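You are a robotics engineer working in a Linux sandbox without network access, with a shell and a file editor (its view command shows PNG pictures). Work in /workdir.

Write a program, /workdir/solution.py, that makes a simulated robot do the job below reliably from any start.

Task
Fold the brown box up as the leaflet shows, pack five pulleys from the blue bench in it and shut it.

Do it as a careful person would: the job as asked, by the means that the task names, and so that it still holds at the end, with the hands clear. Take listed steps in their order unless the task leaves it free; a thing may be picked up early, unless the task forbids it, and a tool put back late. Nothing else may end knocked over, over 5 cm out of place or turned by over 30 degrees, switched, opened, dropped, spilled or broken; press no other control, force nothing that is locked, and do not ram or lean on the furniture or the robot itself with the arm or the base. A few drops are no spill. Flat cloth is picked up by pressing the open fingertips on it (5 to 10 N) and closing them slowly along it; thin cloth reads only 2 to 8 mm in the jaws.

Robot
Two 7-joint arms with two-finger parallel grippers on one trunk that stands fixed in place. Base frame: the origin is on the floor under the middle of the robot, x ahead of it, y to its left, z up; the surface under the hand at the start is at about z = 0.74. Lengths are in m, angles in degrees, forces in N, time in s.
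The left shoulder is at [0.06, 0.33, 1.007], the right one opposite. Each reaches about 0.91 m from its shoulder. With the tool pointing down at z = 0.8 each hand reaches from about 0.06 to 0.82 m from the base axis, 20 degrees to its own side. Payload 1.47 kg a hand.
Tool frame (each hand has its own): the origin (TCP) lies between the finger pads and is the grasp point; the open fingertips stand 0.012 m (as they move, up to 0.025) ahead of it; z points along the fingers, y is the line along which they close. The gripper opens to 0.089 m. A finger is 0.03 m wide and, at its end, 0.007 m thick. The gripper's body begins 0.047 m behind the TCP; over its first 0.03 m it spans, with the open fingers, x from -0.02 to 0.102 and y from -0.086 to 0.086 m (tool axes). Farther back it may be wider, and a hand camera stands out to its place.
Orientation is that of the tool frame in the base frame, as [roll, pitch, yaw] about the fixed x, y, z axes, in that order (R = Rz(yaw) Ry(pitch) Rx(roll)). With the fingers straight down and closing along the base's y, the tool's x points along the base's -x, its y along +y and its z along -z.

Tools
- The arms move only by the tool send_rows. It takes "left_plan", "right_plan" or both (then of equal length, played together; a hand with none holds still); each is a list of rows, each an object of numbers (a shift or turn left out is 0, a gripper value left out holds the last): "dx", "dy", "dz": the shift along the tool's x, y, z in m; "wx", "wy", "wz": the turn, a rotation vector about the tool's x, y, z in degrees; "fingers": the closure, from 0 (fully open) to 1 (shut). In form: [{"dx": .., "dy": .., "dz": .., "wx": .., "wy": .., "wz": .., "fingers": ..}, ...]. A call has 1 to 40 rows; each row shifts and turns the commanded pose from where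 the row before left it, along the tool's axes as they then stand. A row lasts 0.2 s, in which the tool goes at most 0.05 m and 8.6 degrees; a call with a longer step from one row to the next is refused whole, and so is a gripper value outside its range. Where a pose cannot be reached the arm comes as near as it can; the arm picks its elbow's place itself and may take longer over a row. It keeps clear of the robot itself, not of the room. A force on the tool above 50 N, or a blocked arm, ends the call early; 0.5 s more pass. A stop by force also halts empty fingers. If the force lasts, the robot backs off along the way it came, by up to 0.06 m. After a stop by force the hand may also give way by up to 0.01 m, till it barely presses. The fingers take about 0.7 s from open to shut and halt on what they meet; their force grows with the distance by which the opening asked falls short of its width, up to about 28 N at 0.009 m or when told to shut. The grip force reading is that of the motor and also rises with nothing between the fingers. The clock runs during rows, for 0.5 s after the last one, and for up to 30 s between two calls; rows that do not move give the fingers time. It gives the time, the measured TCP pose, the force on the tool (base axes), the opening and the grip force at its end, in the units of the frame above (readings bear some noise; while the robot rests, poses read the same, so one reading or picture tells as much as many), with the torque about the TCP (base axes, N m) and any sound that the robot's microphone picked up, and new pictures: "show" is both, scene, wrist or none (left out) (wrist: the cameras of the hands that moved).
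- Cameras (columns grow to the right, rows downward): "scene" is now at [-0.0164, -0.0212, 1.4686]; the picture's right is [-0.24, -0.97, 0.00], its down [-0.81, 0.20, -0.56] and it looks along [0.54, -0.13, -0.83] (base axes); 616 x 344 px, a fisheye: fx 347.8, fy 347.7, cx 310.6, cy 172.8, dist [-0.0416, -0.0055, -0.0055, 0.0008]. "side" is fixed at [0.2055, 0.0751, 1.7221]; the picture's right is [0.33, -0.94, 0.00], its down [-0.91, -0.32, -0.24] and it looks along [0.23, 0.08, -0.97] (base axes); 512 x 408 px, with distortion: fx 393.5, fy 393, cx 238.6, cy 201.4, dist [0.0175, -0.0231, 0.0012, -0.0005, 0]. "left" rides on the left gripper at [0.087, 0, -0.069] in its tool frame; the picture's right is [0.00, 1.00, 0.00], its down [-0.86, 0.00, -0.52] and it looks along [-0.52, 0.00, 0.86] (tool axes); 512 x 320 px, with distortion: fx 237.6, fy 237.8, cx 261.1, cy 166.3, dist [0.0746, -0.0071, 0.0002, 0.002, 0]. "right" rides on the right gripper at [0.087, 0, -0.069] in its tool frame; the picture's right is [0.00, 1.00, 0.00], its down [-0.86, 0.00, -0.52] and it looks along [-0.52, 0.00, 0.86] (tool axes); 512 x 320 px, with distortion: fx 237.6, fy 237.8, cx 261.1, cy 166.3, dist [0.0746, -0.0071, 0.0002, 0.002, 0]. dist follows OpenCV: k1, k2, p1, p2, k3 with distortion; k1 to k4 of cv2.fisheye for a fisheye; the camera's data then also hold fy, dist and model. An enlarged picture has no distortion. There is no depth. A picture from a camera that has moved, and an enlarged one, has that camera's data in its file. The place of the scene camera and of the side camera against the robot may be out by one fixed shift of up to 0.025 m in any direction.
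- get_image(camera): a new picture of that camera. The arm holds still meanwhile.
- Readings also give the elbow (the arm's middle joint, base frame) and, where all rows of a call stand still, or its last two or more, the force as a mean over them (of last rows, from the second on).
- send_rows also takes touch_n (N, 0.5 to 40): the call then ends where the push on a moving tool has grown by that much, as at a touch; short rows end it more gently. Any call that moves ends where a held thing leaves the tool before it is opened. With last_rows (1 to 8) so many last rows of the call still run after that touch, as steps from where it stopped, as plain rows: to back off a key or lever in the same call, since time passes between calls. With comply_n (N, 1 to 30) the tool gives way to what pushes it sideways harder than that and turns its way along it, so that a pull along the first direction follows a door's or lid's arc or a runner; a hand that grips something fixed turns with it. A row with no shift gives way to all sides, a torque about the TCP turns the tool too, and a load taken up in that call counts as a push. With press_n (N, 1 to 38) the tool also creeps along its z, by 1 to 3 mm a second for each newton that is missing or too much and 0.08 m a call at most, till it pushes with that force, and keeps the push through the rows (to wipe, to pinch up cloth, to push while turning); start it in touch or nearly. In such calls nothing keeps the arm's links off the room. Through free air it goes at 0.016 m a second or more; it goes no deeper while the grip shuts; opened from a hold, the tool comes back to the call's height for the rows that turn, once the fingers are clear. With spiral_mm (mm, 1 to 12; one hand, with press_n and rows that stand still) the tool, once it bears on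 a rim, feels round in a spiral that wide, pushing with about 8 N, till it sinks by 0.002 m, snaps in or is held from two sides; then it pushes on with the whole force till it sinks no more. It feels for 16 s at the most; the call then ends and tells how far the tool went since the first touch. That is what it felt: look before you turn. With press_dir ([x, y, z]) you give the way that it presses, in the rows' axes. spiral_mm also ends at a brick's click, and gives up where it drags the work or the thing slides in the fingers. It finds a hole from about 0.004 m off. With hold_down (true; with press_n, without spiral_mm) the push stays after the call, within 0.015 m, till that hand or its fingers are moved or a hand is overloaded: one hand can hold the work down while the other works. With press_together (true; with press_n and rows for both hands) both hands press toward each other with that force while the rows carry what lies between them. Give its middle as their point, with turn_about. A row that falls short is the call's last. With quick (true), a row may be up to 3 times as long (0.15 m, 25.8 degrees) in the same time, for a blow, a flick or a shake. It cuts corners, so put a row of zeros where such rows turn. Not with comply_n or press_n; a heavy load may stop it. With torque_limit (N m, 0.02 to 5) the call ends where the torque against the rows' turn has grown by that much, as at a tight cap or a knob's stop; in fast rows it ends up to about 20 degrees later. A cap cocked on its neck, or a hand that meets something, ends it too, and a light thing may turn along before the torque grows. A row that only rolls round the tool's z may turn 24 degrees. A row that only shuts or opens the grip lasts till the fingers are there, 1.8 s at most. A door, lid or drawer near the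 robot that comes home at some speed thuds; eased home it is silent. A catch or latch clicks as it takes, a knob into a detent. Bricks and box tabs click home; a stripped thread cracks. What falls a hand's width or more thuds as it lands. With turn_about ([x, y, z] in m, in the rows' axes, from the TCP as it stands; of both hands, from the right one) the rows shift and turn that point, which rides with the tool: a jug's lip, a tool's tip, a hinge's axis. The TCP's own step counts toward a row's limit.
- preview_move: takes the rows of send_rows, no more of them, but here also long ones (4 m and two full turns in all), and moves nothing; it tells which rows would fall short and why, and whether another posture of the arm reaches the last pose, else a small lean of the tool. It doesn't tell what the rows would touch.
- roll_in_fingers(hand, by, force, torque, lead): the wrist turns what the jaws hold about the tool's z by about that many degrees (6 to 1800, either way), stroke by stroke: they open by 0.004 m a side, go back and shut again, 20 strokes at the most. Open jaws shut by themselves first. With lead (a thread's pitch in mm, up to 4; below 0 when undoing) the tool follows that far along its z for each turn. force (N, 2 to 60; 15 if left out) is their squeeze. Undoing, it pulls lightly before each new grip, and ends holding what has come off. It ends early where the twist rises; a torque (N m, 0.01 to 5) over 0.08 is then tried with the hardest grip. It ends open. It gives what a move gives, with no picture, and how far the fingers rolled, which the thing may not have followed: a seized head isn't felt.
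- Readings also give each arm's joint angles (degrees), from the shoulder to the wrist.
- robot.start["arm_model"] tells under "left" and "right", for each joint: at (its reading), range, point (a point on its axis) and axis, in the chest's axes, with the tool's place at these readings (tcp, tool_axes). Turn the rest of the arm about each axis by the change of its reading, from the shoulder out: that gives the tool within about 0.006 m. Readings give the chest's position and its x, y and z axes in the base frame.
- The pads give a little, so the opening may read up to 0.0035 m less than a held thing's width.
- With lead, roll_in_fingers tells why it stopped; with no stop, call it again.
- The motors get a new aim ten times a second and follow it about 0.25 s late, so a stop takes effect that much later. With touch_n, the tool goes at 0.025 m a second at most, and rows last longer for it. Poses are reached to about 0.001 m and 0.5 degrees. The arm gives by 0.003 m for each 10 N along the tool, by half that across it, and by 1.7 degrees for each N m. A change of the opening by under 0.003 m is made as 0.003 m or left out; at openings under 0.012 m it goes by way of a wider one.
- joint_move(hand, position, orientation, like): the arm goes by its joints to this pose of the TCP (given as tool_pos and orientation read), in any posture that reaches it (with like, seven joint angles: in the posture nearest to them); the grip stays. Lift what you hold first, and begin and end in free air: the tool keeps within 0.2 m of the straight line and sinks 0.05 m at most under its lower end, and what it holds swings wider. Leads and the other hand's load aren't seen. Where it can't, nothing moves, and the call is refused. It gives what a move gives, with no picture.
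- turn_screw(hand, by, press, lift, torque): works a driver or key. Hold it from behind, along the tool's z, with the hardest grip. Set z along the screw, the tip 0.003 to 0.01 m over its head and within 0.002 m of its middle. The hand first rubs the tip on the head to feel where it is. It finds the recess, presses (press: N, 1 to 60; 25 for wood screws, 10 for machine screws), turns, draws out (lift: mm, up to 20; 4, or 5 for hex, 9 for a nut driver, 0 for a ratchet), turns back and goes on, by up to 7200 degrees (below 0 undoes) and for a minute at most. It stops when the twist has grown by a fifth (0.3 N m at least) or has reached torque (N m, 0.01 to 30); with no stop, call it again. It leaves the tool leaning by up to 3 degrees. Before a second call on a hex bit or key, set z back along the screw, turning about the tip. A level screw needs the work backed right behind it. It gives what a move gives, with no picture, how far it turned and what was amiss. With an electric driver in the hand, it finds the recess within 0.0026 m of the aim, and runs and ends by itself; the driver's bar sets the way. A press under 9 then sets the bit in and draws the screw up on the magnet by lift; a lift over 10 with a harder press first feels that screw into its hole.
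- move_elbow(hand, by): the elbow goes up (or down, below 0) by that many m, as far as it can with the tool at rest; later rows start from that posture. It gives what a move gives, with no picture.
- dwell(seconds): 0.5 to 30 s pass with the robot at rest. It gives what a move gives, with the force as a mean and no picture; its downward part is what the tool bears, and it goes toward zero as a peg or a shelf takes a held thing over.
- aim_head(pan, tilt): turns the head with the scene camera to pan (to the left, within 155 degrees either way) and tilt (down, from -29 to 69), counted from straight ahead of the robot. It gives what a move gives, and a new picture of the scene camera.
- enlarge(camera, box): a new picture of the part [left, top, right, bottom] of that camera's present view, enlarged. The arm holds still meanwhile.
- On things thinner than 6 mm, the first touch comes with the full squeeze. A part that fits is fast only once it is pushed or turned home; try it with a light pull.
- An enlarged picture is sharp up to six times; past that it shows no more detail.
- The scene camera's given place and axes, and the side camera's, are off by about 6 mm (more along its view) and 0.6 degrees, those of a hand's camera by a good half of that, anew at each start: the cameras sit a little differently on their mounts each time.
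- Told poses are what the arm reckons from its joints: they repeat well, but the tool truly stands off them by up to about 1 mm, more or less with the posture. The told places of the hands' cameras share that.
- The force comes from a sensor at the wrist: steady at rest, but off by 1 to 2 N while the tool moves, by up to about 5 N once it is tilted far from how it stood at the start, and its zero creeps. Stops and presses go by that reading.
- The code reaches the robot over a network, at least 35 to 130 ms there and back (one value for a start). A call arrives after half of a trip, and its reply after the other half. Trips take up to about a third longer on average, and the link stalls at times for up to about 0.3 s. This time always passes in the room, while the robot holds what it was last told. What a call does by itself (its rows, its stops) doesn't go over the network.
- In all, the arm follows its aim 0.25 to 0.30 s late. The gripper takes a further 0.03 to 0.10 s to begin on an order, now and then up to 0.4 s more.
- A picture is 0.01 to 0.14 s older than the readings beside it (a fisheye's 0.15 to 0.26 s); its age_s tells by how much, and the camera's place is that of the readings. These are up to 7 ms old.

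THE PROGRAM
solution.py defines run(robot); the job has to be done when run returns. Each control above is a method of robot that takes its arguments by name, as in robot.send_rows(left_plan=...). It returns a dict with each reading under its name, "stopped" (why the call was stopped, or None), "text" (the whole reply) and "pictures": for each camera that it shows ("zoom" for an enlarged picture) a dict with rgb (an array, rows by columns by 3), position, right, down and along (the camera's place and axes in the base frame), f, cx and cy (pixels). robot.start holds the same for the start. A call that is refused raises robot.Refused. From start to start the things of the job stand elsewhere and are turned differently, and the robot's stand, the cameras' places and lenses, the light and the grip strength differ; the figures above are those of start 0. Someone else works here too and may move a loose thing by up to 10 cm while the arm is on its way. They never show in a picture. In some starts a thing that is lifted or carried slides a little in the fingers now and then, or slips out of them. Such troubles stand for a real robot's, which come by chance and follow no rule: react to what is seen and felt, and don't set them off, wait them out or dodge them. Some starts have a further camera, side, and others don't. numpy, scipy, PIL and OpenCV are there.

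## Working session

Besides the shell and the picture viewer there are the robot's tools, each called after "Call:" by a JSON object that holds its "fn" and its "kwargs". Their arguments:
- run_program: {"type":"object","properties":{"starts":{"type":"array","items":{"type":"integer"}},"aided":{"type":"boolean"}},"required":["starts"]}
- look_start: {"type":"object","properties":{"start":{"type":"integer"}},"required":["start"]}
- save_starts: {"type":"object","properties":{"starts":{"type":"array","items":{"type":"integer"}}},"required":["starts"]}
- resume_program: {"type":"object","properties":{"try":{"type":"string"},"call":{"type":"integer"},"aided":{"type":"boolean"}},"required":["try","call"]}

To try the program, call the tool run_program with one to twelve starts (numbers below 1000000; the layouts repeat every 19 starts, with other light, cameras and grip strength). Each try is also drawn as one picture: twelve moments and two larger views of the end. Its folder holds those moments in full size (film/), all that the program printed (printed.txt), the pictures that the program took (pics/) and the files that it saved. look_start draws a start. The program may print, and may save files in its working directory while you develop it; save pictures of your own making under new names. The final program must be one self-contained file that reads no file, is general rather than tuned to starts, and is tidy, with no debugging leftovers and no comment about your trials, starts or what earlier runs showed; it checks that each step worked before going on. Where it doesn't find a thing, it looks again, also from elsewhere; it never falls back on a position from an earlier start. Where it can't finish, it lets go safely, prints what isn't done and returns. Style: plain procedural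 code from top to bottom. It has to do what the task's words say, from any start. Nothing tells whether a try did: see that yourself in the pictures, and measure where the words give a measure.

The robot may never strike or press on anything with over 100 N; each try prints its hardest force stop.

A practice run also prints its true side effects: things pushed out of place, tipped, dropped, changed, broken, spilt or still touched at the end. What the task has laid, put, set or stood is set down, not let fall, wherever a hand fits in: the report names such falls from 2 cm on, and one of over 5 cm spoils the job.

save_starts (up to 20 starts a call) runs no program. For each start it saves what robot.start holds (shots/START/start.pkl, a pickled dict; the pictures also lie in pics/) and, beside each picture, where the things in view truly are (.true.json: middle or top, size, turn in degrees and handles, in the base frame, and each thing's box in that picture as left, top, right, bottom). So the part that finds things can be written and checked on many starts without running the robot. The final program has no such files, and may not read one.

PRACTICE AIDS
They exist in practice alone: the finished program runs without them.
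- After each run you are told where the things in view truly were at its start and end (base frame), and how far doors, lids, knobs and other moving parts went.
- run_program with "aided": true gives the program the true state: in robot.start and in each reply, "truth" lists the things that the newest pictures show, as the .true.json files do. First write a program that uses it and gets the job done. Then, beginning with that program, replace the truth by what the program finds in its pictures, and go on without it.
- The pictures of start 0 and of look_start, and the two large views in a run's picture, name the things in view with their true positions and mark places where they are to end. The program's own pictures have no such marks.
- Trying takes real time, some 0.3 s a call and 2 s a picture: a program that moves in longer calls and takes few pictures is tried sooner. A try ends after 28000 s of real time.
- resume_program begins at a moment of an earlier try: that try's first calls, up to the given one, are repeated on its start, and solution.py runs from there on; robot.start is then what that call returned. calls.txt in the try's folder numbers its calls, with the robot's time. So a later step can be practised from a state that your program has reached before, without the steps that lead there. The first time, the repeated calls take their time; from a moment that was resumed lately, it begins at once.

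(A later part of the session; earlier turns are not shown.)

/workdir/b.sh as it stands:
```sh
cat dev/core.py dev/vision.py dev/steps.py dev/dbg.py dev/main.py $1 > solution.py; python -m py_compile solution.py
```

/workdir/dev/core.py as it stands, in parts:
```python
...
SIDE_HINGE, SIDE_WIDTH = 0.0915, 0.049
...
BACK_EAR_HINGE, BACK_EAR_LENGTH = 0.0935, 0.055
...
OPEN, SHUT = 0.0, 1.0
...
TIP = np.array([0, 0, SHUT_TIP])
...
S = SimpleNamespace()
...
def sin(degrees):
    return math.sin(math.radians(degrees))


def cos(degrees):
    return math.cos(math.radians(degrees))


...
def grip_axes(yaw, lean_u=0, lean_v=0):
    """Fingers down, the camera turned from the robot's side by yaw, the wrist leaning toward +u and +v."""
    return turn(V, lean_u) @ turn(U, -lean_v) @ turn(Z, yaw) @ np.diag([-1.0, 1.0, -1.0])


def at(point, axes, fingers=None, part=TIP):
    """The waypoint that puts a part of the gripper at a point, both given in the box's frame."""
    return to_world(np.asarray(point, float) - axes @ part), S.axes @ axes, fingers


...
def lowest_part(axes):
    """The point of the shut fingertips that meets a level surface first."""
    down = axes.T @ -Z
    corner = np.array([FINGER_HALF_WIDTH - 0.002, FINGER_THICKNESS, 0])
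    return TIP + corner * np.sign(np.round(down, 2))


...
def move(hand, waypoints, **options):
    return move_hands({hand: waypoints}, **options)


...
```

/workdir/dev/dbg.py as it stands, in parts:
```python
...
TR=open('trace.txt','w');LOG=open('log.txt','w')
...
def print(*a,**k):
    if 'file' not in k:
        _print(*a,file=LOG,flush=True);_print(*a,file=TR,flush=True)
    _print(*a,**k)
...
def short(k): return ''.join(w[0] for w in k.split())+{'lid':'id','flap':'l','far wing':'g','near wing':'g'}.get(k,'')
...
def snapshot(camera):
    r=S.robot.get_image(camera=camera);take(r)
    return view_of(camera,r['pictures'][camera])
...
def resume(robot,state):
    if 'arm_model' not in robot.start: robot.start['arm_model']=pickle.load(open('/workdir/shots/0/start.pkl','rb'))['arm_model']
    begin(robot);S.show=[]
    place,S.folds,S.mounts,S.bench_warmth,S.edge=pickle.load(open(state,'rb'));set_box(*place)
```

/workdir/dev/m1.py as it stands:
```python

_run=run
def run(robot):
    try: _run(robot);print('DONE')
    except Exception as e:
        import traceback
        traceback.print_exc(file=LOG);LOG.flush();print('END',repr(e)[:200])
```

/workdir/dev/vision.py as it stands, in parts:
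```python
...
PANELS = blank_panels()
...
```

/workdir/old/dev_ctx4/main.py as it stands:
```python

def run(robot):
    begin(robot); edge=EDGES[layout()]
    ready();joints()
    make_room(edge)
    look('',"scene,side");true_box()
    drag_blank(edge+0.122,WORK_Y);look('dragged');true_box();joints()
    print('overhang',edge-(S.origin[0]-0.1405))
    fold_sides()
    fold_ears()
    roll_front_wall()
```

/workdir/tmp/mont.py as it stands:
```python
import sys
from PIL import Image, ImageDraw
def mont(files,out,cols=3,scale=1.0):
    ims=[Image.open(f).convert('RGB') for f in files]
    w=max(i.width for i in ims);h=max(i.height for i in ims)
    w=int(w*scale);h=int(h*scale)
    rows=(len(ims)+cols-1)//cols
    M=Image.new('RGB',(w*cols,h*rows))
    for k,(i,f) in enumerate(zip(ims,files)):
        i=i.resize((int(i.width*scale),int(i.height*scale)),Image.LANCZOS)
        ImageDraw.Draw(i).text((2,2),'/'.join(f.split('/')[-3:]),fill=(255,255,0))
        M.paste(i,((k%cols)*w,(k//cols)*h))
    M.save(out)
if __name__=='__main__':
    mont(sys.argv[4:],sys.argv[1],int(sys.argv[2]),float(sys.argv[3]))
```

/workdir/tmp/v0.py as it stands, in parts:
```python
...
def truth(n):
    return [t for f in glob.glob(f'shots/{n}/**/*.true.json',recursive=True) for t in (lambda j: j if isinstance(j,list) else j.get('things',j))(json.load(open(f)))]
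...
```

```bash
cd /workdir; cat > t.sh <<'E'
# t.sh RUN START FROM TO : trace between robot times
awk -v a=$3 -v b=$4 '$1+0>=a && $1+0<=b' runs/$1_start$2/trace.txt | sed 's/\[ */[/g; s/  */ /g; s/<[a-z_]*:[0-9]*//; s/ g0//g' | cut -c1-${5:-170}
E
sh t.sh 049 4 674 692; echo; sh t.sh 049 4 203 241; echo; sh t.sh 049 9 338 384
```

```text
674.3 watch:520 l [42.6 233.7 257.7] F[0. 0.4 1.2] r [122.3 -178.2 256. ] F[-0. -0.4 0.3] 
676.6 shut_lid:950 l [42.5 233.7 257.6] F[0.3 0.3 1.1] r [0.9 -169.8 139.8] F[0.4 -0.3 0.4] 
679.5 shut_lid:951 l [-0.5 350.3 80.2] F[0.2 -0.1 1.2] r [0.8 -169.9 139.8] F[0.1 -0.1 0.4] 
680.5 shut_lid:951 l [0.4 351. 10.4] F[0.6 -0.3 0.9] r [1. -169.9 139.8] F[0.2 -0.3 0.3] 
686.9 shut_lid:952 l [-1.1 102.2 218.7] F[0.4 0.5 1.1] r [0.8 -169.9 139.8] F[0.4 -0.3 0.3] 
691.5 shut_lid:953 l [-0.2 -41.1 128.7] F[-0.2 2.2 7.1] r [0.9 -169.9 139.9] F[0.2 -0.3 0.3] 

205.6 pin:544 l [89.2 225. 255.4] F[-0.1 -0.3 0.4] r [0.1 -57.3 80.3] F[0.1 -0.4 0.3] 
206.7 pin:547 l [89.2 225.1 255.4] F[-0.1 0. 0.4] r [-0.5 -57.6 11. ] F[0.2 -0.4 0.2] 
208.6 press:214 l [88.2 224.5 256.2] F[-0. -0.2 0.3] r [0.4 -56.7 7.6] F[-9.1 -10.4 36.4] 
209.4 pin:549 l [88.6 224.8 255.9] F[-0.2 -0.3 0.5] r [0.3 -56.7 8. ] F[3.8 3.9 26.5] 
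210.4 press:214 l [88.3 224.7 256.1] F[-0.2 -0.1 0.3] r [0.3 -56.8 7.8] F[1.3 0.9 35.1] 
213.4 fold_ear:765 l [137.5 128.4 80.7] F[-0.4 0.1 0.3] r [0.3 -56.8 7.8] F[1.7 1.3 34.6] 
214.6 fold_ear:765 l [137.6 129.1 10.5] F[0. 0. 0.2] r [0.3 -56.8 7.8] F[0.9 0.5 35.9] 
218.7 fold_ear:766 l [64.1 68.1 10. ] F[-0.8 -0.3 0.5] r [0.3 -56.8 7.8] F[1.2 0.7 35.3] 
222.2 hold:209 l [64.2 68.1 10. ] F[-0.5 -0.1 0.7] r [0.3 -56.8 7.8] F[1.1 0.7 35.4] 
224.5 fold_ear:769 l [62.3 122.7 80. ] F[-0.1 -0.3 0. ] r [0.3 -56.8 7.8] F[0.9 0.5 35.9] 
226.1 fold_ear:765 l [-137.2 128.1 79.9] F[-0.1 -0.6 0. ] r [0.3 -56.8 7.8] F[1.1 0.6 35.6] 
228.6 fold_ear:765 l [-138.4 128.9 12. ] F[-0. -0.3 0.1] r [0.3 -56.8 7.8] F[1. 1.1 35.2] 
231.8 fold_ear:766 l [-64.5 67.3 11.6] F[-1.7 1.7 3.3] r [6.5 -68.3 7.7] F[5.5 -12. 35.4] 
235.4 hold:209 l [-65. 67.2 11.9] F[-2.3 2.2 2.2] r [6.4 -68.2 7.7] F[5.2 -11.9 35.7] 
236.8 fold_ear:769 l [-61.8 122.9 81.6] F[-0.3 -0.2 0. ] r [5.5 -65.7 7.6] F[5.3 -8.1 34.1] 
240.9 watch:520 l [87.2 219.2 257.1] F[-0.1 -0.1 0.4] r [83.8 -204.2 249.6] F[0.3 -0.4 0.4] 

338.0 roll_front_wall:829 l [26.1 45.1 3.3] F[0.2 -2.2 30.3] r [25.8 -63.1 59.8] F[-0.1 1.2 3.9] 
339.2 roll_front_wall:831 l [17.7 44. 65.4] F[-1.3 -0.1 -0.5] r [25.8 -63.2 59. ] F[-0.4 0.6 3.6] 
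341.2 roll_front_wall:832 l [-32.4 -53.3 85.5] F[-2. -0.1 -1. ] r [25.8 -63.3 58.9] F[-0.6 0.3 3.1] 
342.9 roll_front_wall:832 l [-25.8 -56.1 66. ] F[-2. -0.1 -1.2] r [25.8 -63.4 58.7] F[-0.4 0.6 2.9] 
345.1 roll_front_wall:833 l [-25.3 -56.6 40.3] F[-3.1 1. 3.4] r [25.5 -65.4 55.7] F[-0.2 -0. -1.1] 
347.5 roll_front_wall:834 l [-25. -57. 39.7] F[-2.5 1. 2.4] r [-24.4 -122.5 25.3] F[-0.1 0.1 -1. ] 
349.2 roll_front_wall:835 l [-24.6 -55.5 39.4] F[-2. 2.6 1.2] r [-24.2 -103.2 24.1] F[0.2 -3.7 -1.7] 
352.0 roll_front_wall:836 l [-24.2 -76.3 17. ] F[-3.4 9.6 4.5] r [-23.9 -104.4 24.1] F[-0. -7.2 -0.3] 
353.1 roll_front_wall:839 l [-24.2 -76.4 16.9] F[-2.5 12. 2.5] r [-23.7 -104.4 24.1] F[-1.4 -11.9 3.3] 
354.1 roll_front_wall:839 l [-24.1 -76.5 16.9] F[-3.3 15.2 0.9] r [-23.6 -104.3 24.1] F[-2. -16.9 6.7] 
355.2 roll_front_wall:839 l [-23.8 -76.4 17. ] F[-3.5 19.3 -0.9] r [-23.5 -103.3 24.1] F[-2.4 -21.3 10.1] 
356.2 roll_front_wall:839 l [-23. -78.2 17.8] F[-1.5 19.4 -1. ] r [-22.1 -102.2 23.7] F[-2.4 -22.5 9.8] 
357.3 roll_front_wall:839 l [-23. -80.4 18.4] F[-2. 20.4 -1.2] r [-21.9 -100. 22. ] F[-1.7 -21.5 9.2] 
358.4 roll_front_wall:845 l [-23. -80.7 18.4] F[-4.2 21.5 3.2] r [-21.9 -100. 22. ] F[-1.4 -22.9 8.6] 
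359.4 roll_front_wall:845 l [-22.9 -80.8 18.4] F[-5.2 21. 7.6] r [-21.9 -100. 22.1] F[-0.9 -21.8 6.7] 
360.4 roll_front_wall:845 l [-22.9 -80.9 18.3] F[-6.4 21.2 10.3] r [-21.9 -100.1 22.1] F[-0.5 -20.6 4.2] 
361.5 roll_front_wall:845 l [-22.6 -81. 17.2] F[-5.4 21.6 12.6] r [-21.9 -100.1 22. ] F[-0.2 -19.8 2.2] 
362.6 roll_front_wall:845 l [-22.1 -80.6 14.9] F[-4.9 21.1 12.2] r [-21.9 -100.1 22.1] F[0.2 -18.8 0.2] 
363.7 roll_front_wall:845 l [-21.8 -80.7 13.8] F[-4.9 21. 11.4] r [-21.9 -100.2 22.1] F[0.6 -18.1 -2.3] 
364.8 roll_front_wall:845 l [-21.5 -80.8 11.6] F[-3.8 21.2 12.2] r [-21.9 -100.2 22.1] F[0.6 -17.7 -1.7] 
365.8 roll_front_wall:845 l [-21.2 -81. 9.4] F[-3.8 21. 12.1] r [-21.9 -100.4 22.1] F[1. -17.4 -3.6] 
368.5 roll_front_wall:846 l [-25.9 -49.5 16.7] F[-2.1 -0.2 -1.5] r [-24.7 -130.6 27.4] F[-0.1 -0. -1.1] 
371.9 watch:520 l [50.8 230. 255.1] F[0.2 0.6 -0.7] r [114.6 -185.1 256.2] F[-0.6 -0.1 -0.5] 
374.2 pin:544 l [49.6 228.8 255.1] F[0.3 0.3 -0.9] r [0.6 -91.9 125.8] F[0. -0.2 0. ] 
376.2 pin:547 l [49.7 228.8 255.1] F[0.4 0.6 -0.9] r [0.4 -91. 56. ] F[-0.6 0.1 -0.2] 
378.0 press:214 l [49.4 228.4 255.8] F[0.2 0.5 -0.5] r [1.3 -87.2 52.1] F[-5.1 -10.7 34.5] 
378.9 pin:549 l [49.6 228.8 255.4] F[0.3 0.7 -0.8] r [1.2 -89.1 52.2] F[2.4 2.8 29.1] 
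379.9 press:214 l [49.4 228.6 255.6] F[0.3 0.7 -0.7] r [1.2 -89. 52.1] F[1.4 1. 33.6] 
382.2 watch:520 l [52.4 230.6 256.4] F[0.1 0.6 -0.8] r [113.3 -187.3 244.7] F[-1.2 0. -0.8] 
```

```bash
cd /workdir; sh t.sh 049 4 546 604; echo; sh t.sh 049 4 691 698; for s in 0 4 17; do echo; grep roll_front runs/049_start$s/trace.txt | tail -7 | head -6 | sed 's/\[ */[/g; s/  */ /g; s/<[a-z_]*:[0-9]*//; s/ g0//g; s/roll_front_wall//'; done; grep -n '^[0-9]* 22[0-9]\.' runs/049_start4/calls.txt
```

```text
548.9 pin:544 l [41.3 234.7 255.8] F[0.1 0.3 1.3] r [-0.6 196.3 82.5] F[0.4 -0.2 0.7] 
550.1 pin:547 l [41.3 234.7 255.8] F[0.1 -0.1 1. ] r [0.4 197.1 11.5] F[0.3 -0. 0.8] 
552.0 press:214 l [40.9 234. 256.3] F[0.2 0. 1.1] r [0.7 198.8 9.9] F[-2. -16.2 34.5] 
552.8 pin:549 l [41. 234.7 255.9] F[0.4 -0. 0.8] r [0.7 198.4 10.7] F[1.9 11.9 24.5] 
553.8 press:214 l [41. 234.4 256. ] F[0.1 0.2 1. ] r [0.8 198.4 10.6] F[1.5 5.4 33.3] 
555.6 press_over:901 l [138. 276.2 79.2] F[-0.3 -0.1 0.9] r [0.7 198.4 10.6] F[1.1 4.7 34.8] 
556.8 press_over:901 l [140. 275.7 9.7] F[0.2 0. 0.9] r [0.8 198.4 10.6] F[1.5 4.8 34.9] 
560.0 press_over:902 l [62.4 275.1 19.3] F[1.7 -0.1 3.9] r [0.8 198.3 10.6] F[1.4 4.6 34.8] 
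566.6 hold:209 l [62. 275.1 19.1] F[1.2 0.1 3.5] r [0.8 198.3 10.6] F[1.4 4.7 34.8] 
568.2 press_over:904 l [111.6 275.4 88.3] F[0.1 0. 1.1] r [0.8 198.3 10.6] F[1.5 4.8 34.7] 
571.0 press_over:901 l [-138.5 274.8 78.9] F[0.4 0.1 0.6] r [0.7 198.3 10.6] F[1.3 4.6 34.8] 
572.0 press_over:901 l [-140. 275.1 10. ] F[0.1 0.1 1.1] r [0.7 198.3 10.6] F[1.3 4.6 34.7] 
575.4 press_over:902 l [-60.5 275.8 19. ] F[-1.4 -0.2 4. ] r [0.7 198.3 10.6] F[1.4 3.9 35.1] 
581.9 hold:209 l [-60.4 275.9 18.7] F[-0.8 -0.3 3.8] r [0.7 198.3 10.6] F[1.4 4.4 34.7] 
583.5 press_over:904 l [-111.3 275.6 87.8] F[-0.2 -0.1 0.7] r [0.7 198.3 10.6] F[1.5 4.6 34.6] 
585.8 press_over:901 l [-0.3 379.8 82.2] F[-0. 0.1 0.8] r [0.7 198.2 10.6] F[1.4 4.5 34.9] 
586.8 press_over:901 l [-0.4 378.6 10.5] F[0.3 0.4 0.6] r [0.7 198.2 10.6] F[1.4 4.5 34.9] 
590.0 press_over:902 l [-0.8 328.2 31.3] F[1.2 3.5 0. ] r [0.7 198.2 10.6] F[1.3 4.1 35.1] 
596.6 hold:209 l [-0.9 328. 31.3] F[1. 3.2 0.4] r [0.7 198.2 10.6] F[1.5 4.5 34.9] 
598.6 press_over:904 l [-0.2 349.6 87.4] F[0.1 -0.2 0.9] r [0.7 198.1 10.6] F[1.4 4.4 35.1] 
599.9 crease_lid:913 l [-0.4 409.4 168. ] F[0.3 -0. 0.7] r [0.7 198.1 10.6] F[1.3 4.2 35.1] 
603.5 watch:520 l [41.3 232.9 254.7] F[0.4 0.2 1.1] r [123.1 -182.2 248.7] F[0.2 -0.2 0.8] 

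691.5 shut_lid:953 l [-0.2 -41.1 128.7] F[-0.2 2.2 7.1] r [0.9 -169.9 139.9] F[0.2 -0.3 0.3] 
693.0 shut_lid:954 l [4. -30.8 140.2] F[-0.2 1.1 1.6] r [4.7 -103.3 152.1] F[0.6 -0.9 0.6] stopped in row 3 (left hand): the force on the tool passed its limit at 50 N (t
694.5 back_off:587 l [4.3 5.1 175.4] F[0.1 0.1 1. ] r [4.1 -103.3 151.9] F[0. -0.2 0. ] 
696.0 back_off:587 l [4.2 5. 175. ] F[0.3 0.2 0.9] r [4.2 -131.7 193.3] F[-0. -0.3 0.1] 

341.2 :839 l [-23.1 -81.4 16.8] F[1. 19. 0.1] r [-21.5 -103.3 21. ] F[-3.3 -20.8 10.2] 
342.2 :839 l [-23.2 -83.1 16.9] F[1.6 19.9 -2.2] r [-21. -102. 20.2] F[-2.8 -21.2 10.3] 
343.3 :845 l [-23.3 -83.4 16.6] F[-1.4 21.7 2.5] r [-21. -101.6 20.1] F[-2.7 -20.6 9.6] 
344.3 :845 l [-23.1 -83.4 16.5] F[-2.4 20.9 6.1] r [-21. -101.8 20.1] F[-1.4 -19.7 5.7] 
345.4 :845 l [-23.1 -83.3 16.1] F[-3.4 21.6 8.7] r [-21. -101.8 20.1] F[-1.3 -19.8 5.8] heard: click, click 
348.1 :846 l [-25. -50.4 25.7] F[-0.2 -0.1 -0.5] r [-23.8 -130.7 21.9] F[-0.1 -0.1 0.7] 

394.7 :839 l [-23. -75.8 15.5] F[-5.5 21.5 5.3] r [-22.5 -103.7 23.1] F[1.9 -20.8 6.3] 
395.9 :839 l [-22.6 -77.9 16.3] F[-4.9 22.4 4.4] r [-22.2 -103.1 23.2] F[2.5 -26.2 9. ] 
396.9 :839 l [-21.9 -80.4 17. ] F[-5.1 22.8 4.7] r [-21.9 -100. 22.4] F[3.2 -24.1 9.4] 
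398.0 :845 l [-22.2 -80.6 16.2] F[-4.5 22.5 6.6] r [-22.1 -99.6 22.2] F[2.7 -23.2 6.8] 
399.0 :845 l [-22.1 -80.5 15.7] F[-4.8 22.9 8.9] r [-22.1 -99.5 22.2] F[2.7 -23.1 6.8] heard: click, click 
401.6 :846 l [-24.7 -45.2 25.4] F[-0.3 -0.3 0.3] r [-23.6 -133.4 22.3] F[-0. -0.5 0.4] 

346.7 :839 l [-22.1 -80.2 17.8] F[0.6 17.9 -3.9] r [-21.3 -99.6 21. ] F[-3. -20.5 9.9] 
347.8 :845 l [-22.2 -80.2 17.8] F[-1.5 19.1 0.1] r [-21.2 -99.6 20.9] F[-2.8 -20.6 9.8] 
348.9 :845 l [-22. -80.2 17.5] F[-3.4 19.5 4. ] r [-21.3 -99.6 20.8] F[-1.4 -19.3 8. ] 
349.9 :845 l [-21.8 -80.4 16.8] F[-4.1 19.9 5.9] r [-21.3 -99.7 20.9] F[-1.2 -20. 6.6] 
351.0 :845 l [-21.7 -80.5 16.6] F[-5.5 19.9 9.4] r [-21.2 -99.7 20.9] F[-0.3 -19.3 4.7] heard: click, click 
353.7 :846 l [-25.1 -50.4 23.4] F[-0.5 -1.3 -1.5] r [-25.5 -129.5 22.2] F[-0. 0.3 0.3] 
140:140 222.2 s dwell
141:141 224.5 s send_rows
142:142 226.1 s send_rows
143:143 228.6 s send_rows
```

View /workdir/runs/049_start4/film.png

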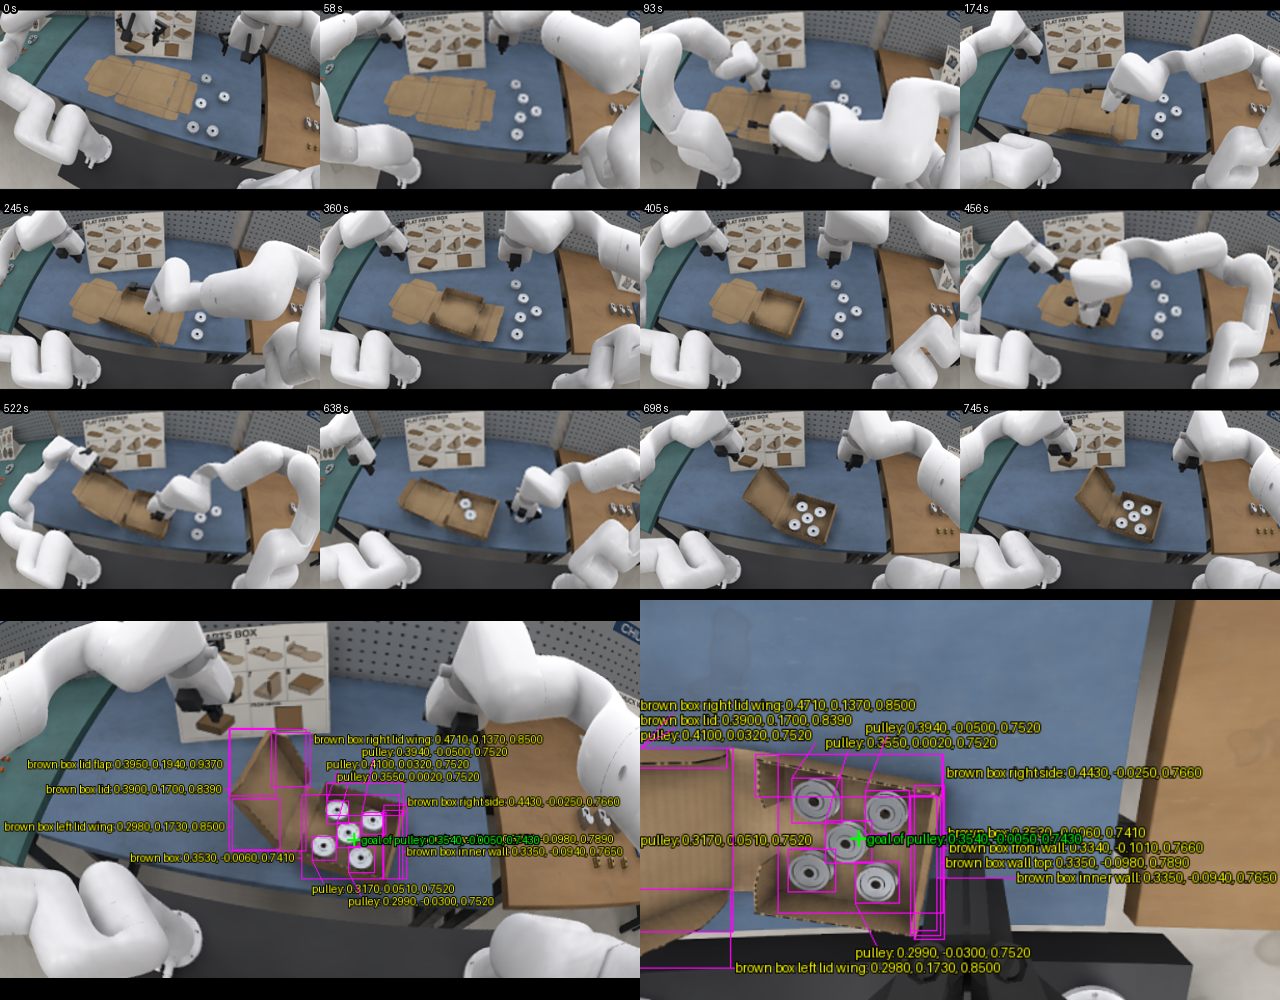

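```bash
cd /workdir
cat >> dev/dbg.py <<'E'
def probe(tag,cams='scene,left'):
    S.fresh=set()
    for c in cams.split(','): snapshot(c)
    b=S.truth.get('brown box',{})
    print(tag,' '.join(f"{short(k)}={S.truth[k]['now']:.1f}" for k in PANELS if k in S.fresh and 'now' in S.truth[k] and abs(S.truth[k]['now'])>0.9),b.get('centre'),b.get('yaw'),file=TR,flush=True)
E
cat > dev/m2.py <<'E'

def run(robot):
    resume(robot,'/workdir/runs/049_start4/state_202.pkl')
    side,hinge_v,axes=-1,BACK_EAR_HINGE,grip_axes(270,10,15)
    along, inward = np.sign(hinge_v) * V, -side * U
    hinge = np.array([side * SIDE_HINGE, hinge_v, 0.007])
    def finger(angle, slack=0.0):
        normal = inward * cos(angle) - along * sin(angle)
        behind = 0.0105 * abs(cos(angle)) + 0.0165 * abs(sin(angle)) + slack
        point = hinge + 0.035 * (along * cos(angle) + inward * sin(angle)) - behind * normal
        return at(point + (axes @ (TIP - lowest_part(axes)))[2] * Z, axes, SHUT)
    probe('start','scene,side,left')
    for w in [finger(0,s) for s in (0.018,0.008,0.004,0)]+[finger(a) for a in (7,14,21,28,43,57)]:
        move('left',[w],step=0.018);probe('','side,left')
E
sh b.sh dev/m2.py
```

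```text
(no output)
```

Call:
{"fn": "resume_program", "kwargs": {"try": "049_start4", "call": 143, "aided": true}}

```text
start 4: the program ran to its end; ended at 239 s after 33 calls; force stops 0; side effects: parts box is still touched; parts box left back ear is still touched; picture: runs/050_start4/film.png
truly, at the start (base frame, m): brown box middle [0.424, 0.209, 0.741], turned -1.0 degrees; pulley middle [0.277, -0.018, 0.749], turned -105.0 degrees; brown box inside top [0.424, 0.211, 0.743], turned -1.0 degrees; pulley middle [0.285, -0.103, 0.749], turned -59.0 degrees; pulley middle [0.547, -0.024, 0.749], turned 3.0 degrees; pulley middle [0.4, -0.025, 0.749], turned -40.0 degrees; pulley middle [0.471, -0.128, 0.749], turned 12.0 degrees; brown box left side middle [0.308, 0.211, 0.741], turned to 0.0 degrees (shut 90.0, open 0.0); brown box inner wall middle [0.421, 0.034, 0.741], turned to 0.0 degrees (shut 90.0, open 0.0); brown box back wall middle [0.426, 0.33, 0.741], turned to -0.0 degrees (shut 90.0, open 0.0); brown box wall top middle [0.422, 0.061, 0.741], turned to -0.0 degrees (shut 90.0, open 0.0); brown box left back ear middle [0.311, 0.331, 0.741], turned to 0.0 degrees (shut 90.0, open 0.0); brown box right side middle [0.54, 0.208, 0.741], turned to 0.0 degrees (shut 90.0, open 0.0); brown box front wall middle [0.422, 0.089, 0.741], turned to -0.0 degrees (shut 90.0, open 0.0); brown box right back ear middle [0.541, 0.328, 0.741], turned to 0.0 degrees (shut 90.0, open 0.0); brown box left front ear middle [0.307, 0.089, 0.741], turned to -0.0 degrees (shut 90.0, open 0.0)
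truly, at the end (base frame, m): brown box middle [0.347, 0.172, 0.743], turned -4.0 degrees; pulley middle [0.368, -0.116, 0.749], turned -46.0 degrees; brown box inside top [0.347, 0.174, 0.744], turned -4.0 degrees; pulley middle [0.552, -0.09, 0.749], turned 3.0 degrees; pulley middle [0.408, -0.19, 0.749], turned 20.0 degrees; pulley middle [0.285, -0.103, 0.749], turned -59.0 degrees; pulley middle [0.471, -0.128, 0.749], turned 12.0 degrees; brown box left back ear middle [0.278, 0.296, 0.764], turned to 13.0 degrees (shut 90.0, open 0.0); brown box front wall middle [0.338, 0.051, 0.741], turned to 0.8 degrees (shut 90.0, open 0.0); brown box wall top middle [0.336, 0.024, 0.742], turned to 0.1 degrees (shut 90.0, open 0.0); brown box back wall middle [0.355, 0.292, 0.743], turned to -4.1 degrees (shut 90.0, open 0.0); brown box left side middle [0.264, 0.177, 0.765], turned to 112.4 degrees (shut 90.0, open 0.0); brown box left front ear middle [0.244, 0.059, 0.768], turned to -26.1 degrees (shut 90.0, open 0.0); brown box left lid wing middle [0.258, 0.418, 0.742], turned to 0.1 degrees (shut 90.0, open 0.0); brown box inner wall middle [0.334, -0.003, 0.742], turned to -0.0 degrees (shut 90.0, open 0.0); brown box right front ear middle [0.439, 0.043, 0.764], turned to -11.2 degrees (shut 90.0, open 0.0)
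truly, parts that move: brown box left side turns from 90 (shut) to 0 (open) degrees: 0 at the start, 0 to 152.4 on the way, 112.4 at the end; brown box inner wall turns from 90 (shut) to 0 (open) degrees: 0 at the start, 0 to 0 on the way, -0 at the end; brown box back wall turns from 90 (shut) to 0 (open) degrees: -0 at the start, -4.1 to 19.9 on the way, -4.1 at the end; brown box wall top turns from 90 (shut) to 0 (open) degrees: -0 at the start, -0 to 0.1 on the way, 0.1 at the end; brown box left back ear turns from 90 (shut) to 0 (open) degrees: 0 at the start, -51.2 to 13 on the way, 13 at the end; brown box right side turns from 90 (shut) to 0 (open) degrees: 0 at the start, -0.1 to 146 on the way, 79.8 at the end; brown box front wall turns from 90 (shut) to 0 (open) degrees: -0 at the start, -0 to 0.8 on the way, 0.8 at the end; brown box right back ear turns from 90 (shut) to 0 (open) degrees: 0 at the start, -27.2 to 151.8 on the way, 87.2 at the end
```

```bash
cd /workdir; sed 's/\[ */[/g; s/  */ /g; s/ g0//g; s/run:[0-9]*<[^ ]*//' runs/050_start4/trace.txt | cut -c1-140; ls runs/050_start4/pics/*left.png | tail -10 | head -8 | xargs python tmp/mont.py tmp/a.png 4 0.7
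```

```text
start ns=90.5 nfe=-26.1 nbe=-26.1 fs=79.8 ffe=-11.2 [0.338, 0.176, 0.741] 0.0
229.9  l [-120. 128.3 12.3] F[-0.5 -0.2 0.1] r [0.5 -56.7 7.8] F[1.3 1.5 34.8] 
 ns=90.5 nfe=-26.1 nbe=-10.6 fs=79.8 ffe=-11.2 [0.338, 0.176, 0.741] 0.0
230.8  l [-110.4 128.4 12. ] F[-0.7 -0.3 0.6] r [0.5 -56.7 7.8] F[1. 1.3 35.2] 
 bw=2.4 ns=90.6 nbe=2.0 fs=79.8 ffe=-11.2 [0.338, 0.176, 0.741] 0.0
231.8  l [-106.5 128.4 12.2] F[-1.1 0.2 -0.2] r [0.5 -56.7 7.8] F[1.2 1.2 34.7] 
 bw=2.0 ns=94.5 nfe=-26.1 nbe=3.0 ffe=-11.2 [0.338, 0.176, 0.741] 0.0
232.8  l [-102.4 127.9 12.1] F[-1.1 0.2 -0.1] r [0.5 -56.7 7.8] F[1.2 1.2 34.8] 
 bw=1.4 ns=98.6 nfe=-26.1 nbe=4.1 ffe=-11.2 [0.338, 0.176, 0.741] 0.0
233.8  l [-100.6 128.9 12.1] F[-2.3 -1.5 0.7] r [0.5 -56.8 7.8] F[1. 1. 35.2] 
 ns=98.7 nfe=-26.1 nbe=7.1 ffe=-11.2 [0.338, 0.176, 0.741] 0.0
234.8  l [-97.6 130.4 12. ] F[-3. -0.9 0.7] r [0.5 -56.8 7.8] F[1.2 1.2 35.2] 
 ns=98.7 nfe=-26.1 nbe=12.0 ffe=-11.2 [0.338, 0.176, 0.741] 0.0
235.9  l [-95.5 131.3 12.3] F[-5.1 -2.1 1.1] r [0.6 -56.8 7.9] F[1.4 1.4 34.7] 
 bw=-1.1 ns=102.6 nfe=-26.1 nbe=12.3 ffe=-11.2 [0.338, 0.176, 0.742] 0.0
236.9  l [-93.7 131.7 12.1] F[-8. 0. 2.8] r [0.7 -56.9 8. ] F[1.2 1.1 35.3] 
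 bw=-2.1 ns=106.3 nfe=-26.1 nbe=12.4 ffe=-11.2 [0.339, 0.176, 0.742] 0.0
237.9  l [-85. 132. 12.1] F[-9.1 1.8 6.2] r [2. -58.6 7.9] F[2.5 -1.1 36.2] 
 bw=-2.9 ns=108.8 nfe=-26.1 nbe=12.6 ffe=-11.2 [0.343, 0.174, 0.742] -2.0
239.0  l [-75.2 131.5 12.7] F[-9.4 7.4 6.5] r [3.6 -61. 8. ] F[3.7 -3.1 35.6] 
 bw=-4.1 ns=112.4 nfe=-26.1 nbe=13.0 ffe=-11.2 [0.347, 0.172, 0.743] -4.0
```

```bash
cd /workdir && ls && cat b.sh && wc -l dev/*.py && cat dev/core.py
```

```text
__pycache__
b.sh
dev
old
p.sh
pics
q.sh
runs
shots
solution.py
start0
t.sh
tmp
cat dev/core.py dev/vision.py dev/steps.py dev/dbg.py dev/main.py $1 > solution.py; python -m py_compile solution.py
  259 dev/core.py
   71 dev/dbg.py
   25 dev/e1.py
   22 dev/e2.py
   14 dev/e3.py
   38 dev/kin.py
  128 dev/lib0.py
    7 dev/m1.py
   14 dev/m2.py
   14 dev/m3.py
   87 dev/main.py
  428 dev/steps.py
  278 dev/vision.py
 1385 total
import math
from types import SimpleNamespace

import cv2
import numpy as np
from scipy.optimize import least_squares
from scipy.spatial.transform import Rotation

# The blank in its own frame: u away from the robot, v toward the lid, z up from the bench.
BENCH_Z = 0.74
CARD = 0.003
SIDE_HINGE, SIDE_WIDTH = 0.0915, 0.049
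FRONT_EAR_HINGE, FRONT_EAR_LENGTH = -0.0928, 0.060
BACK_EAR_HINGE, BACK_EAR_LENGTH = 0.0935, 0.055
WALL_HINGE, WALL_HEIGHT, WALL_TOP, INNER_WALL = 0.0965, 0.048, 0.007, 0.047
LID_LENGTH, FLAP_LENGTH = 0.183, 0.040
WING_HINGE, WING_WIDTH = 0.087, 0.040
LID_END = WALL_HINGE + WALL_HEIGHT + LID_LENGTH
PULLEY_COUNT, PULLEY_RADIUS, PULLEY_HEIGHT = 5, 0.025, 0.018

# Where the work is done: the blank's overhang at the bench's edge, and the box's y before and after the front wall.
OVERHANG, BLANK_Y, BOX_Y = 0.015, 0.18, 0.11

# The gripper in its tool frame.
OPEN, SHUT = 0.0, 1.0
SHUT_TIP, OPEN_TIP = 0.0243, 0.0115
FINGER_HALF_WIDTH, FINGER_THICKNESS, HALF_GAP = 0.015, 0.0065, 0.0445
TIP = np.array([0, 0, SHUT_TIP])
GIVE = np.array([0.00085, 0.00085, 0.0003])

U, V, Z = np.eye(3)
HANDS = ("left", "right")
CAMERAS = ("scene", *HANDS)
S = SimpleNamespace()


class Failed(Exception):
    """A step that could not be finished."""


def sin(degrees):
    return math.sin(math.radians(degrees))


def cos(degrees):
    return math.cos(math.radians(degrees))


def turn(axis, degrees):
    return Rotation.from_rotvec(np.asarray(axis, float) * math.radians(degrees)).as_matrix()


def angle_between(a, b):
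    return math.degrees(Rotation.from_matrix(a.T @ b).magnitude())


# ---------------------------------------------------------------- readings and frames

def note(reply):
    S.now.update(reply)
    S.clicks += reply["text"].count("click")
    return reply


def pose(hand):
    return (np.array(S.now[hand + "_tool_pos"]),
            Rotation.from_euler("xyz", S.now[hand + "_orientation"], degrees=True).as_matrix())


def force(hand):
    """The force on the tool in the box's axes."""
    return S.axes.T @ np.array(S.now[hand + "_wrist_force"])


def resync(hand):
    """Takes the commanded pose from the readings, less what the arm gives under its load."""
    position, axes = pose(hand)
    load = axes.T @ np.array(S.now[hand + "_wrist_force"])
    S.aim[hand] = (position - axes @ (np.array([0.00015, 0.00015, 0.0003]) * load), axes)


def set_box(x, y, yaw):
    S.origin, S.yaw, S.axes = np.array([x, y, BENCH_Z]), yaw, turn(Z, yaw)


def box_place():
    return np.array([*S.origin[:2], S.yaw])


def lid_frame(slope):
    """Takes the blank's frame along with the raised lid, so that the lid lies flat in it."""
    hinge = np.array([0, WALL_HINGE, CARD / 2])
    fixed = to_world(hinge)
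    S.axes = S.axes @ turn(U, slope)
    S.origin = fixed - S.axes @ hinge


def to_world(point):
    return S.origin + S.axes @ np.asarray(point, float)


def grip_axes(yaw, lean_u=0, lean_v=0):
    """Fingers down, the camera turned from the robot's side by yaw, the wrist leaning toward +u and +v."""
    return turn(V, lean_u) @ turn(U, -lean_v) @ turn(Z, yaw) @ np.diag([-1.0, 1.0, -1.0])


def at(point, axes, fingers=None, part=TIP):
    """The waypoint that puts a part of the gripper at a point, both given in the box's frame."""
    return to_world(np.asarray(point, float) - axes @ part), S.axes @ axes, fingers


def above(spot, height, axes, fingers=None):
    """The waypoint that puts the grasp point over a spot of the bench, both given in the base frame."""
    return np.array([spot[0], spot[1], BENCH_Z + height]), axes, fingers


def closure(gap):
    return 1 - gap / (2 * HALF_GAP)


def where(hand, part=TIP):
    position, axes = pose(hand)
    return S.axes.T @ (position + axes @ part - S.origin)


def lowest_part(axes):
    """The point of the shut fingertips that meets a level surface first."""
    down = axes.T @ -Z
    corner = np.array([FINGER_HALF_WIDTH - 0.002, FINGER_THICKNESS, 0])
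    return TIP + corner * np.sign(np.round(down, 2))


def touching(point, normal, axes, depth=0.0):
    """The waypoint at which the shut fingertips press, by a depth, on a surface at a point."""
    corners = np.array([[x, sense * y, z] for x in (-0.013, 0.013) for sense in (-1, 1) for y, z in ((FINGER_THICKNESS, 0), (0.012, -0.007))])
    return at(point + (max(-corners @ (axes.T @ normal)) - depth) * normal, axes, SHUT)


# ---------------------------------------------------------------- moving

def rows_through(start, waypoints, counts):
    position, axes = start
    rows = []
    for (goal, goal_axes, fingers), count in zip(waypoints, counts):
        spin = Rotation.from_matrix(axes.T @ goal_axes).as_rotvec() / count
        for _ in range(count):
            values = [*(axes.T @ (goal - position) / count), *np.degrees(spin)]
            rows.append(dict(zip(("dx", "dy", "dz", "wx", "wy", "wz"), map(float, values))))
            if fingers is not None:
                rows[-1]["fingers"] = float(fingers)
            axes = axes @ Rotation.from_rotvec(spin).as_matrix()
        position = goal
    return rows


def move_hands(plans, step=0.045, **options):
    """Moves one hand or both through equally many waypoints; tells whether a touch ended the move."""
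    counts = None
    for hand, waypoints in plans.items():
        poses = [S.aim[hand]] + list(waypoints)
        needed = [max(1, math.ceil(max(np.linalg.norm(b[0] - a[0]) / step, angle_between(a[1], b[1]) / 8) - 1e-6))
                  for a, b in zip(poses, poses[1:])]
        counts = needed if counts is None else np.maximum(counts, needed)
    rows = {hand: rows_through(S.aim[hand], waypoints, counts) for hand, waypoints in plans.items()}
    for first in range(0, sum(counts), 40):
        reply = note(S.robot.send_rows(**{hand + "_plan": r[first:first + 40] for hand, r in rows.items()}, **options))
        short = [line for line in reply["text"].split("\n") if "out of reach" in line]
        if short or reply["stopped"]:
            for hand in plans:
                resync(hand)
            if short or "touch_n" not in options:
                raise Failed(short[0] if short else reply["stopped"])
            return True
    for hand, waypoints in plans.items():
        S.aim[hand] = waypoints[-1][:2]
    return False


def move(hand, waypoints, **options):
    return move_hands({hand: waypoints}, **options)


def moved(hand, offset, fingers=None):
    """The waypoint at an offset, in the box's axes, from where the hand is told to be."""
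    position, axes = S.aim[hand]
    return position + S.axes @ np.asarray(offset, float), axes, fingers


def approach(hand, waypoint, height=0.07, **options):
    """Comes down on a waypoint from above, taking the commanded pose afresh from the readings on the way."""
    move(hand, [(waypoint[0] + height * S.axes[:, 2], *waypoint[1:])])
    S.aim[hand] = pose(hand)
    return move(hand, [waypoint], **options)


def lift_hand(hand, height=0.08):
    move(hand, [moved(hand, height * Z)])
    S.aim[hand] = pose(hand)


def swing(hand, pivot, axis, angle, **options):
    """Carries the hand round an axis through a pivot, both given in the box's frame."""
    (position, axes), pivot = S.aim[hand], to_world(pivot)
    turns = [turn(S.axes @ axis, a) for a in np.linspace(0, angle, math.ceil(abs(angle) / 6) + 1)[1:]]
    move(hand, [(pivot + rotation @ (position - pivot), rotation @ axes, None) for rotation in turns], step=0.03, **options)


def hold(seconds):
    note(S.robot.dwell(seconds=seconds))


def press(hand, newtons, rows=6, **options):
    down = S.aim[hand][1].T @ -Z
    note(S.robot.send_rows(**{hand + "_plan": [{}] * rows}, press_n=newtons, press_dir=down.tolist(), **options))
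    resync(hand)


def forward_kinematics(hand, angles):
    arm = S.arms[hand]
    rotation, shift = np.eye(3), np.zeros(3)
    for angle, zero, point, axis in zip(angles, arm["at"], np.array(arm["point"]), arm["axis"]):
        joint = turn(axis, angle - zero)
        shift = shift + rotation @ (point - joint @ point)
        rotation = rotation @ joint
    return S.chest + shift + rotation @ arm["tcp"], rotation @ np.array(arm["tool_axes"]).T


def posture(hand, position, axes):
    """Joint angles for a pose, with the elbow straight up and the wrist least twisted."""
    def error(free):
        reached, reached_axes = forward_kinematics(hand, np.insert(free, 2, 0))
        return np.r_[reached - position, 0.3 * Rotation.from_matrix(reached_axes @ axes.T).as_rotvec()]

    reach = position - S.chest - S.arms[hand]["point"][0]
    swing = math.degrees(math.atan2(reach[1], reach[0])) * (1 if hand == "right" else -1)
    limits = np.delete(S.arms[hand]["range"], 2, axis=0).T
    fits = [least_squares(error, [swing, 0, 110, 0, 70, roll], bounds=limits, max_nfev=30) for roll in (-110, 0, 110)]
    best = min(fits, key=lambda fit: 1e6 * fit.cost + abs(fit.x[3]) / 100)
    return np.insert(best.x, 2, 0)


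def travel(hand, waypoint):
    """Goes by the joints to a pose in free air, which also brings the elbow back to its place."""
    position, axes, _ = waypoint
    reply = note(S.robot.joint_move(hand=hand, position=position.tolist(),
                                    orientation=Rotation.from_matrix(axes).as_euler("xyz", degrees=True).tolist(),
                                    like=posture(hand, position, axes).tolist()))
    S.aim[hand] = pose(hand)
    if reply["stopped"]:
        raise Failed(reply["stopped"])


def begin(robot):
    S.robot, S.now = robot, dict(robot.start)
    S.arms, S.chest = robot.start["arm_model"], np.array(robot.start["chest position"])
    S.aim = {hand: pose(hand) for hand in HANDS}
    S.mounts = {camera: np.zeros(6) for camera in CAMERAS}
    S.bench_warmth, S.folds, S.clicks = {}, {}, 0
    set_box(0.45, BLANK_Y, 0)
```

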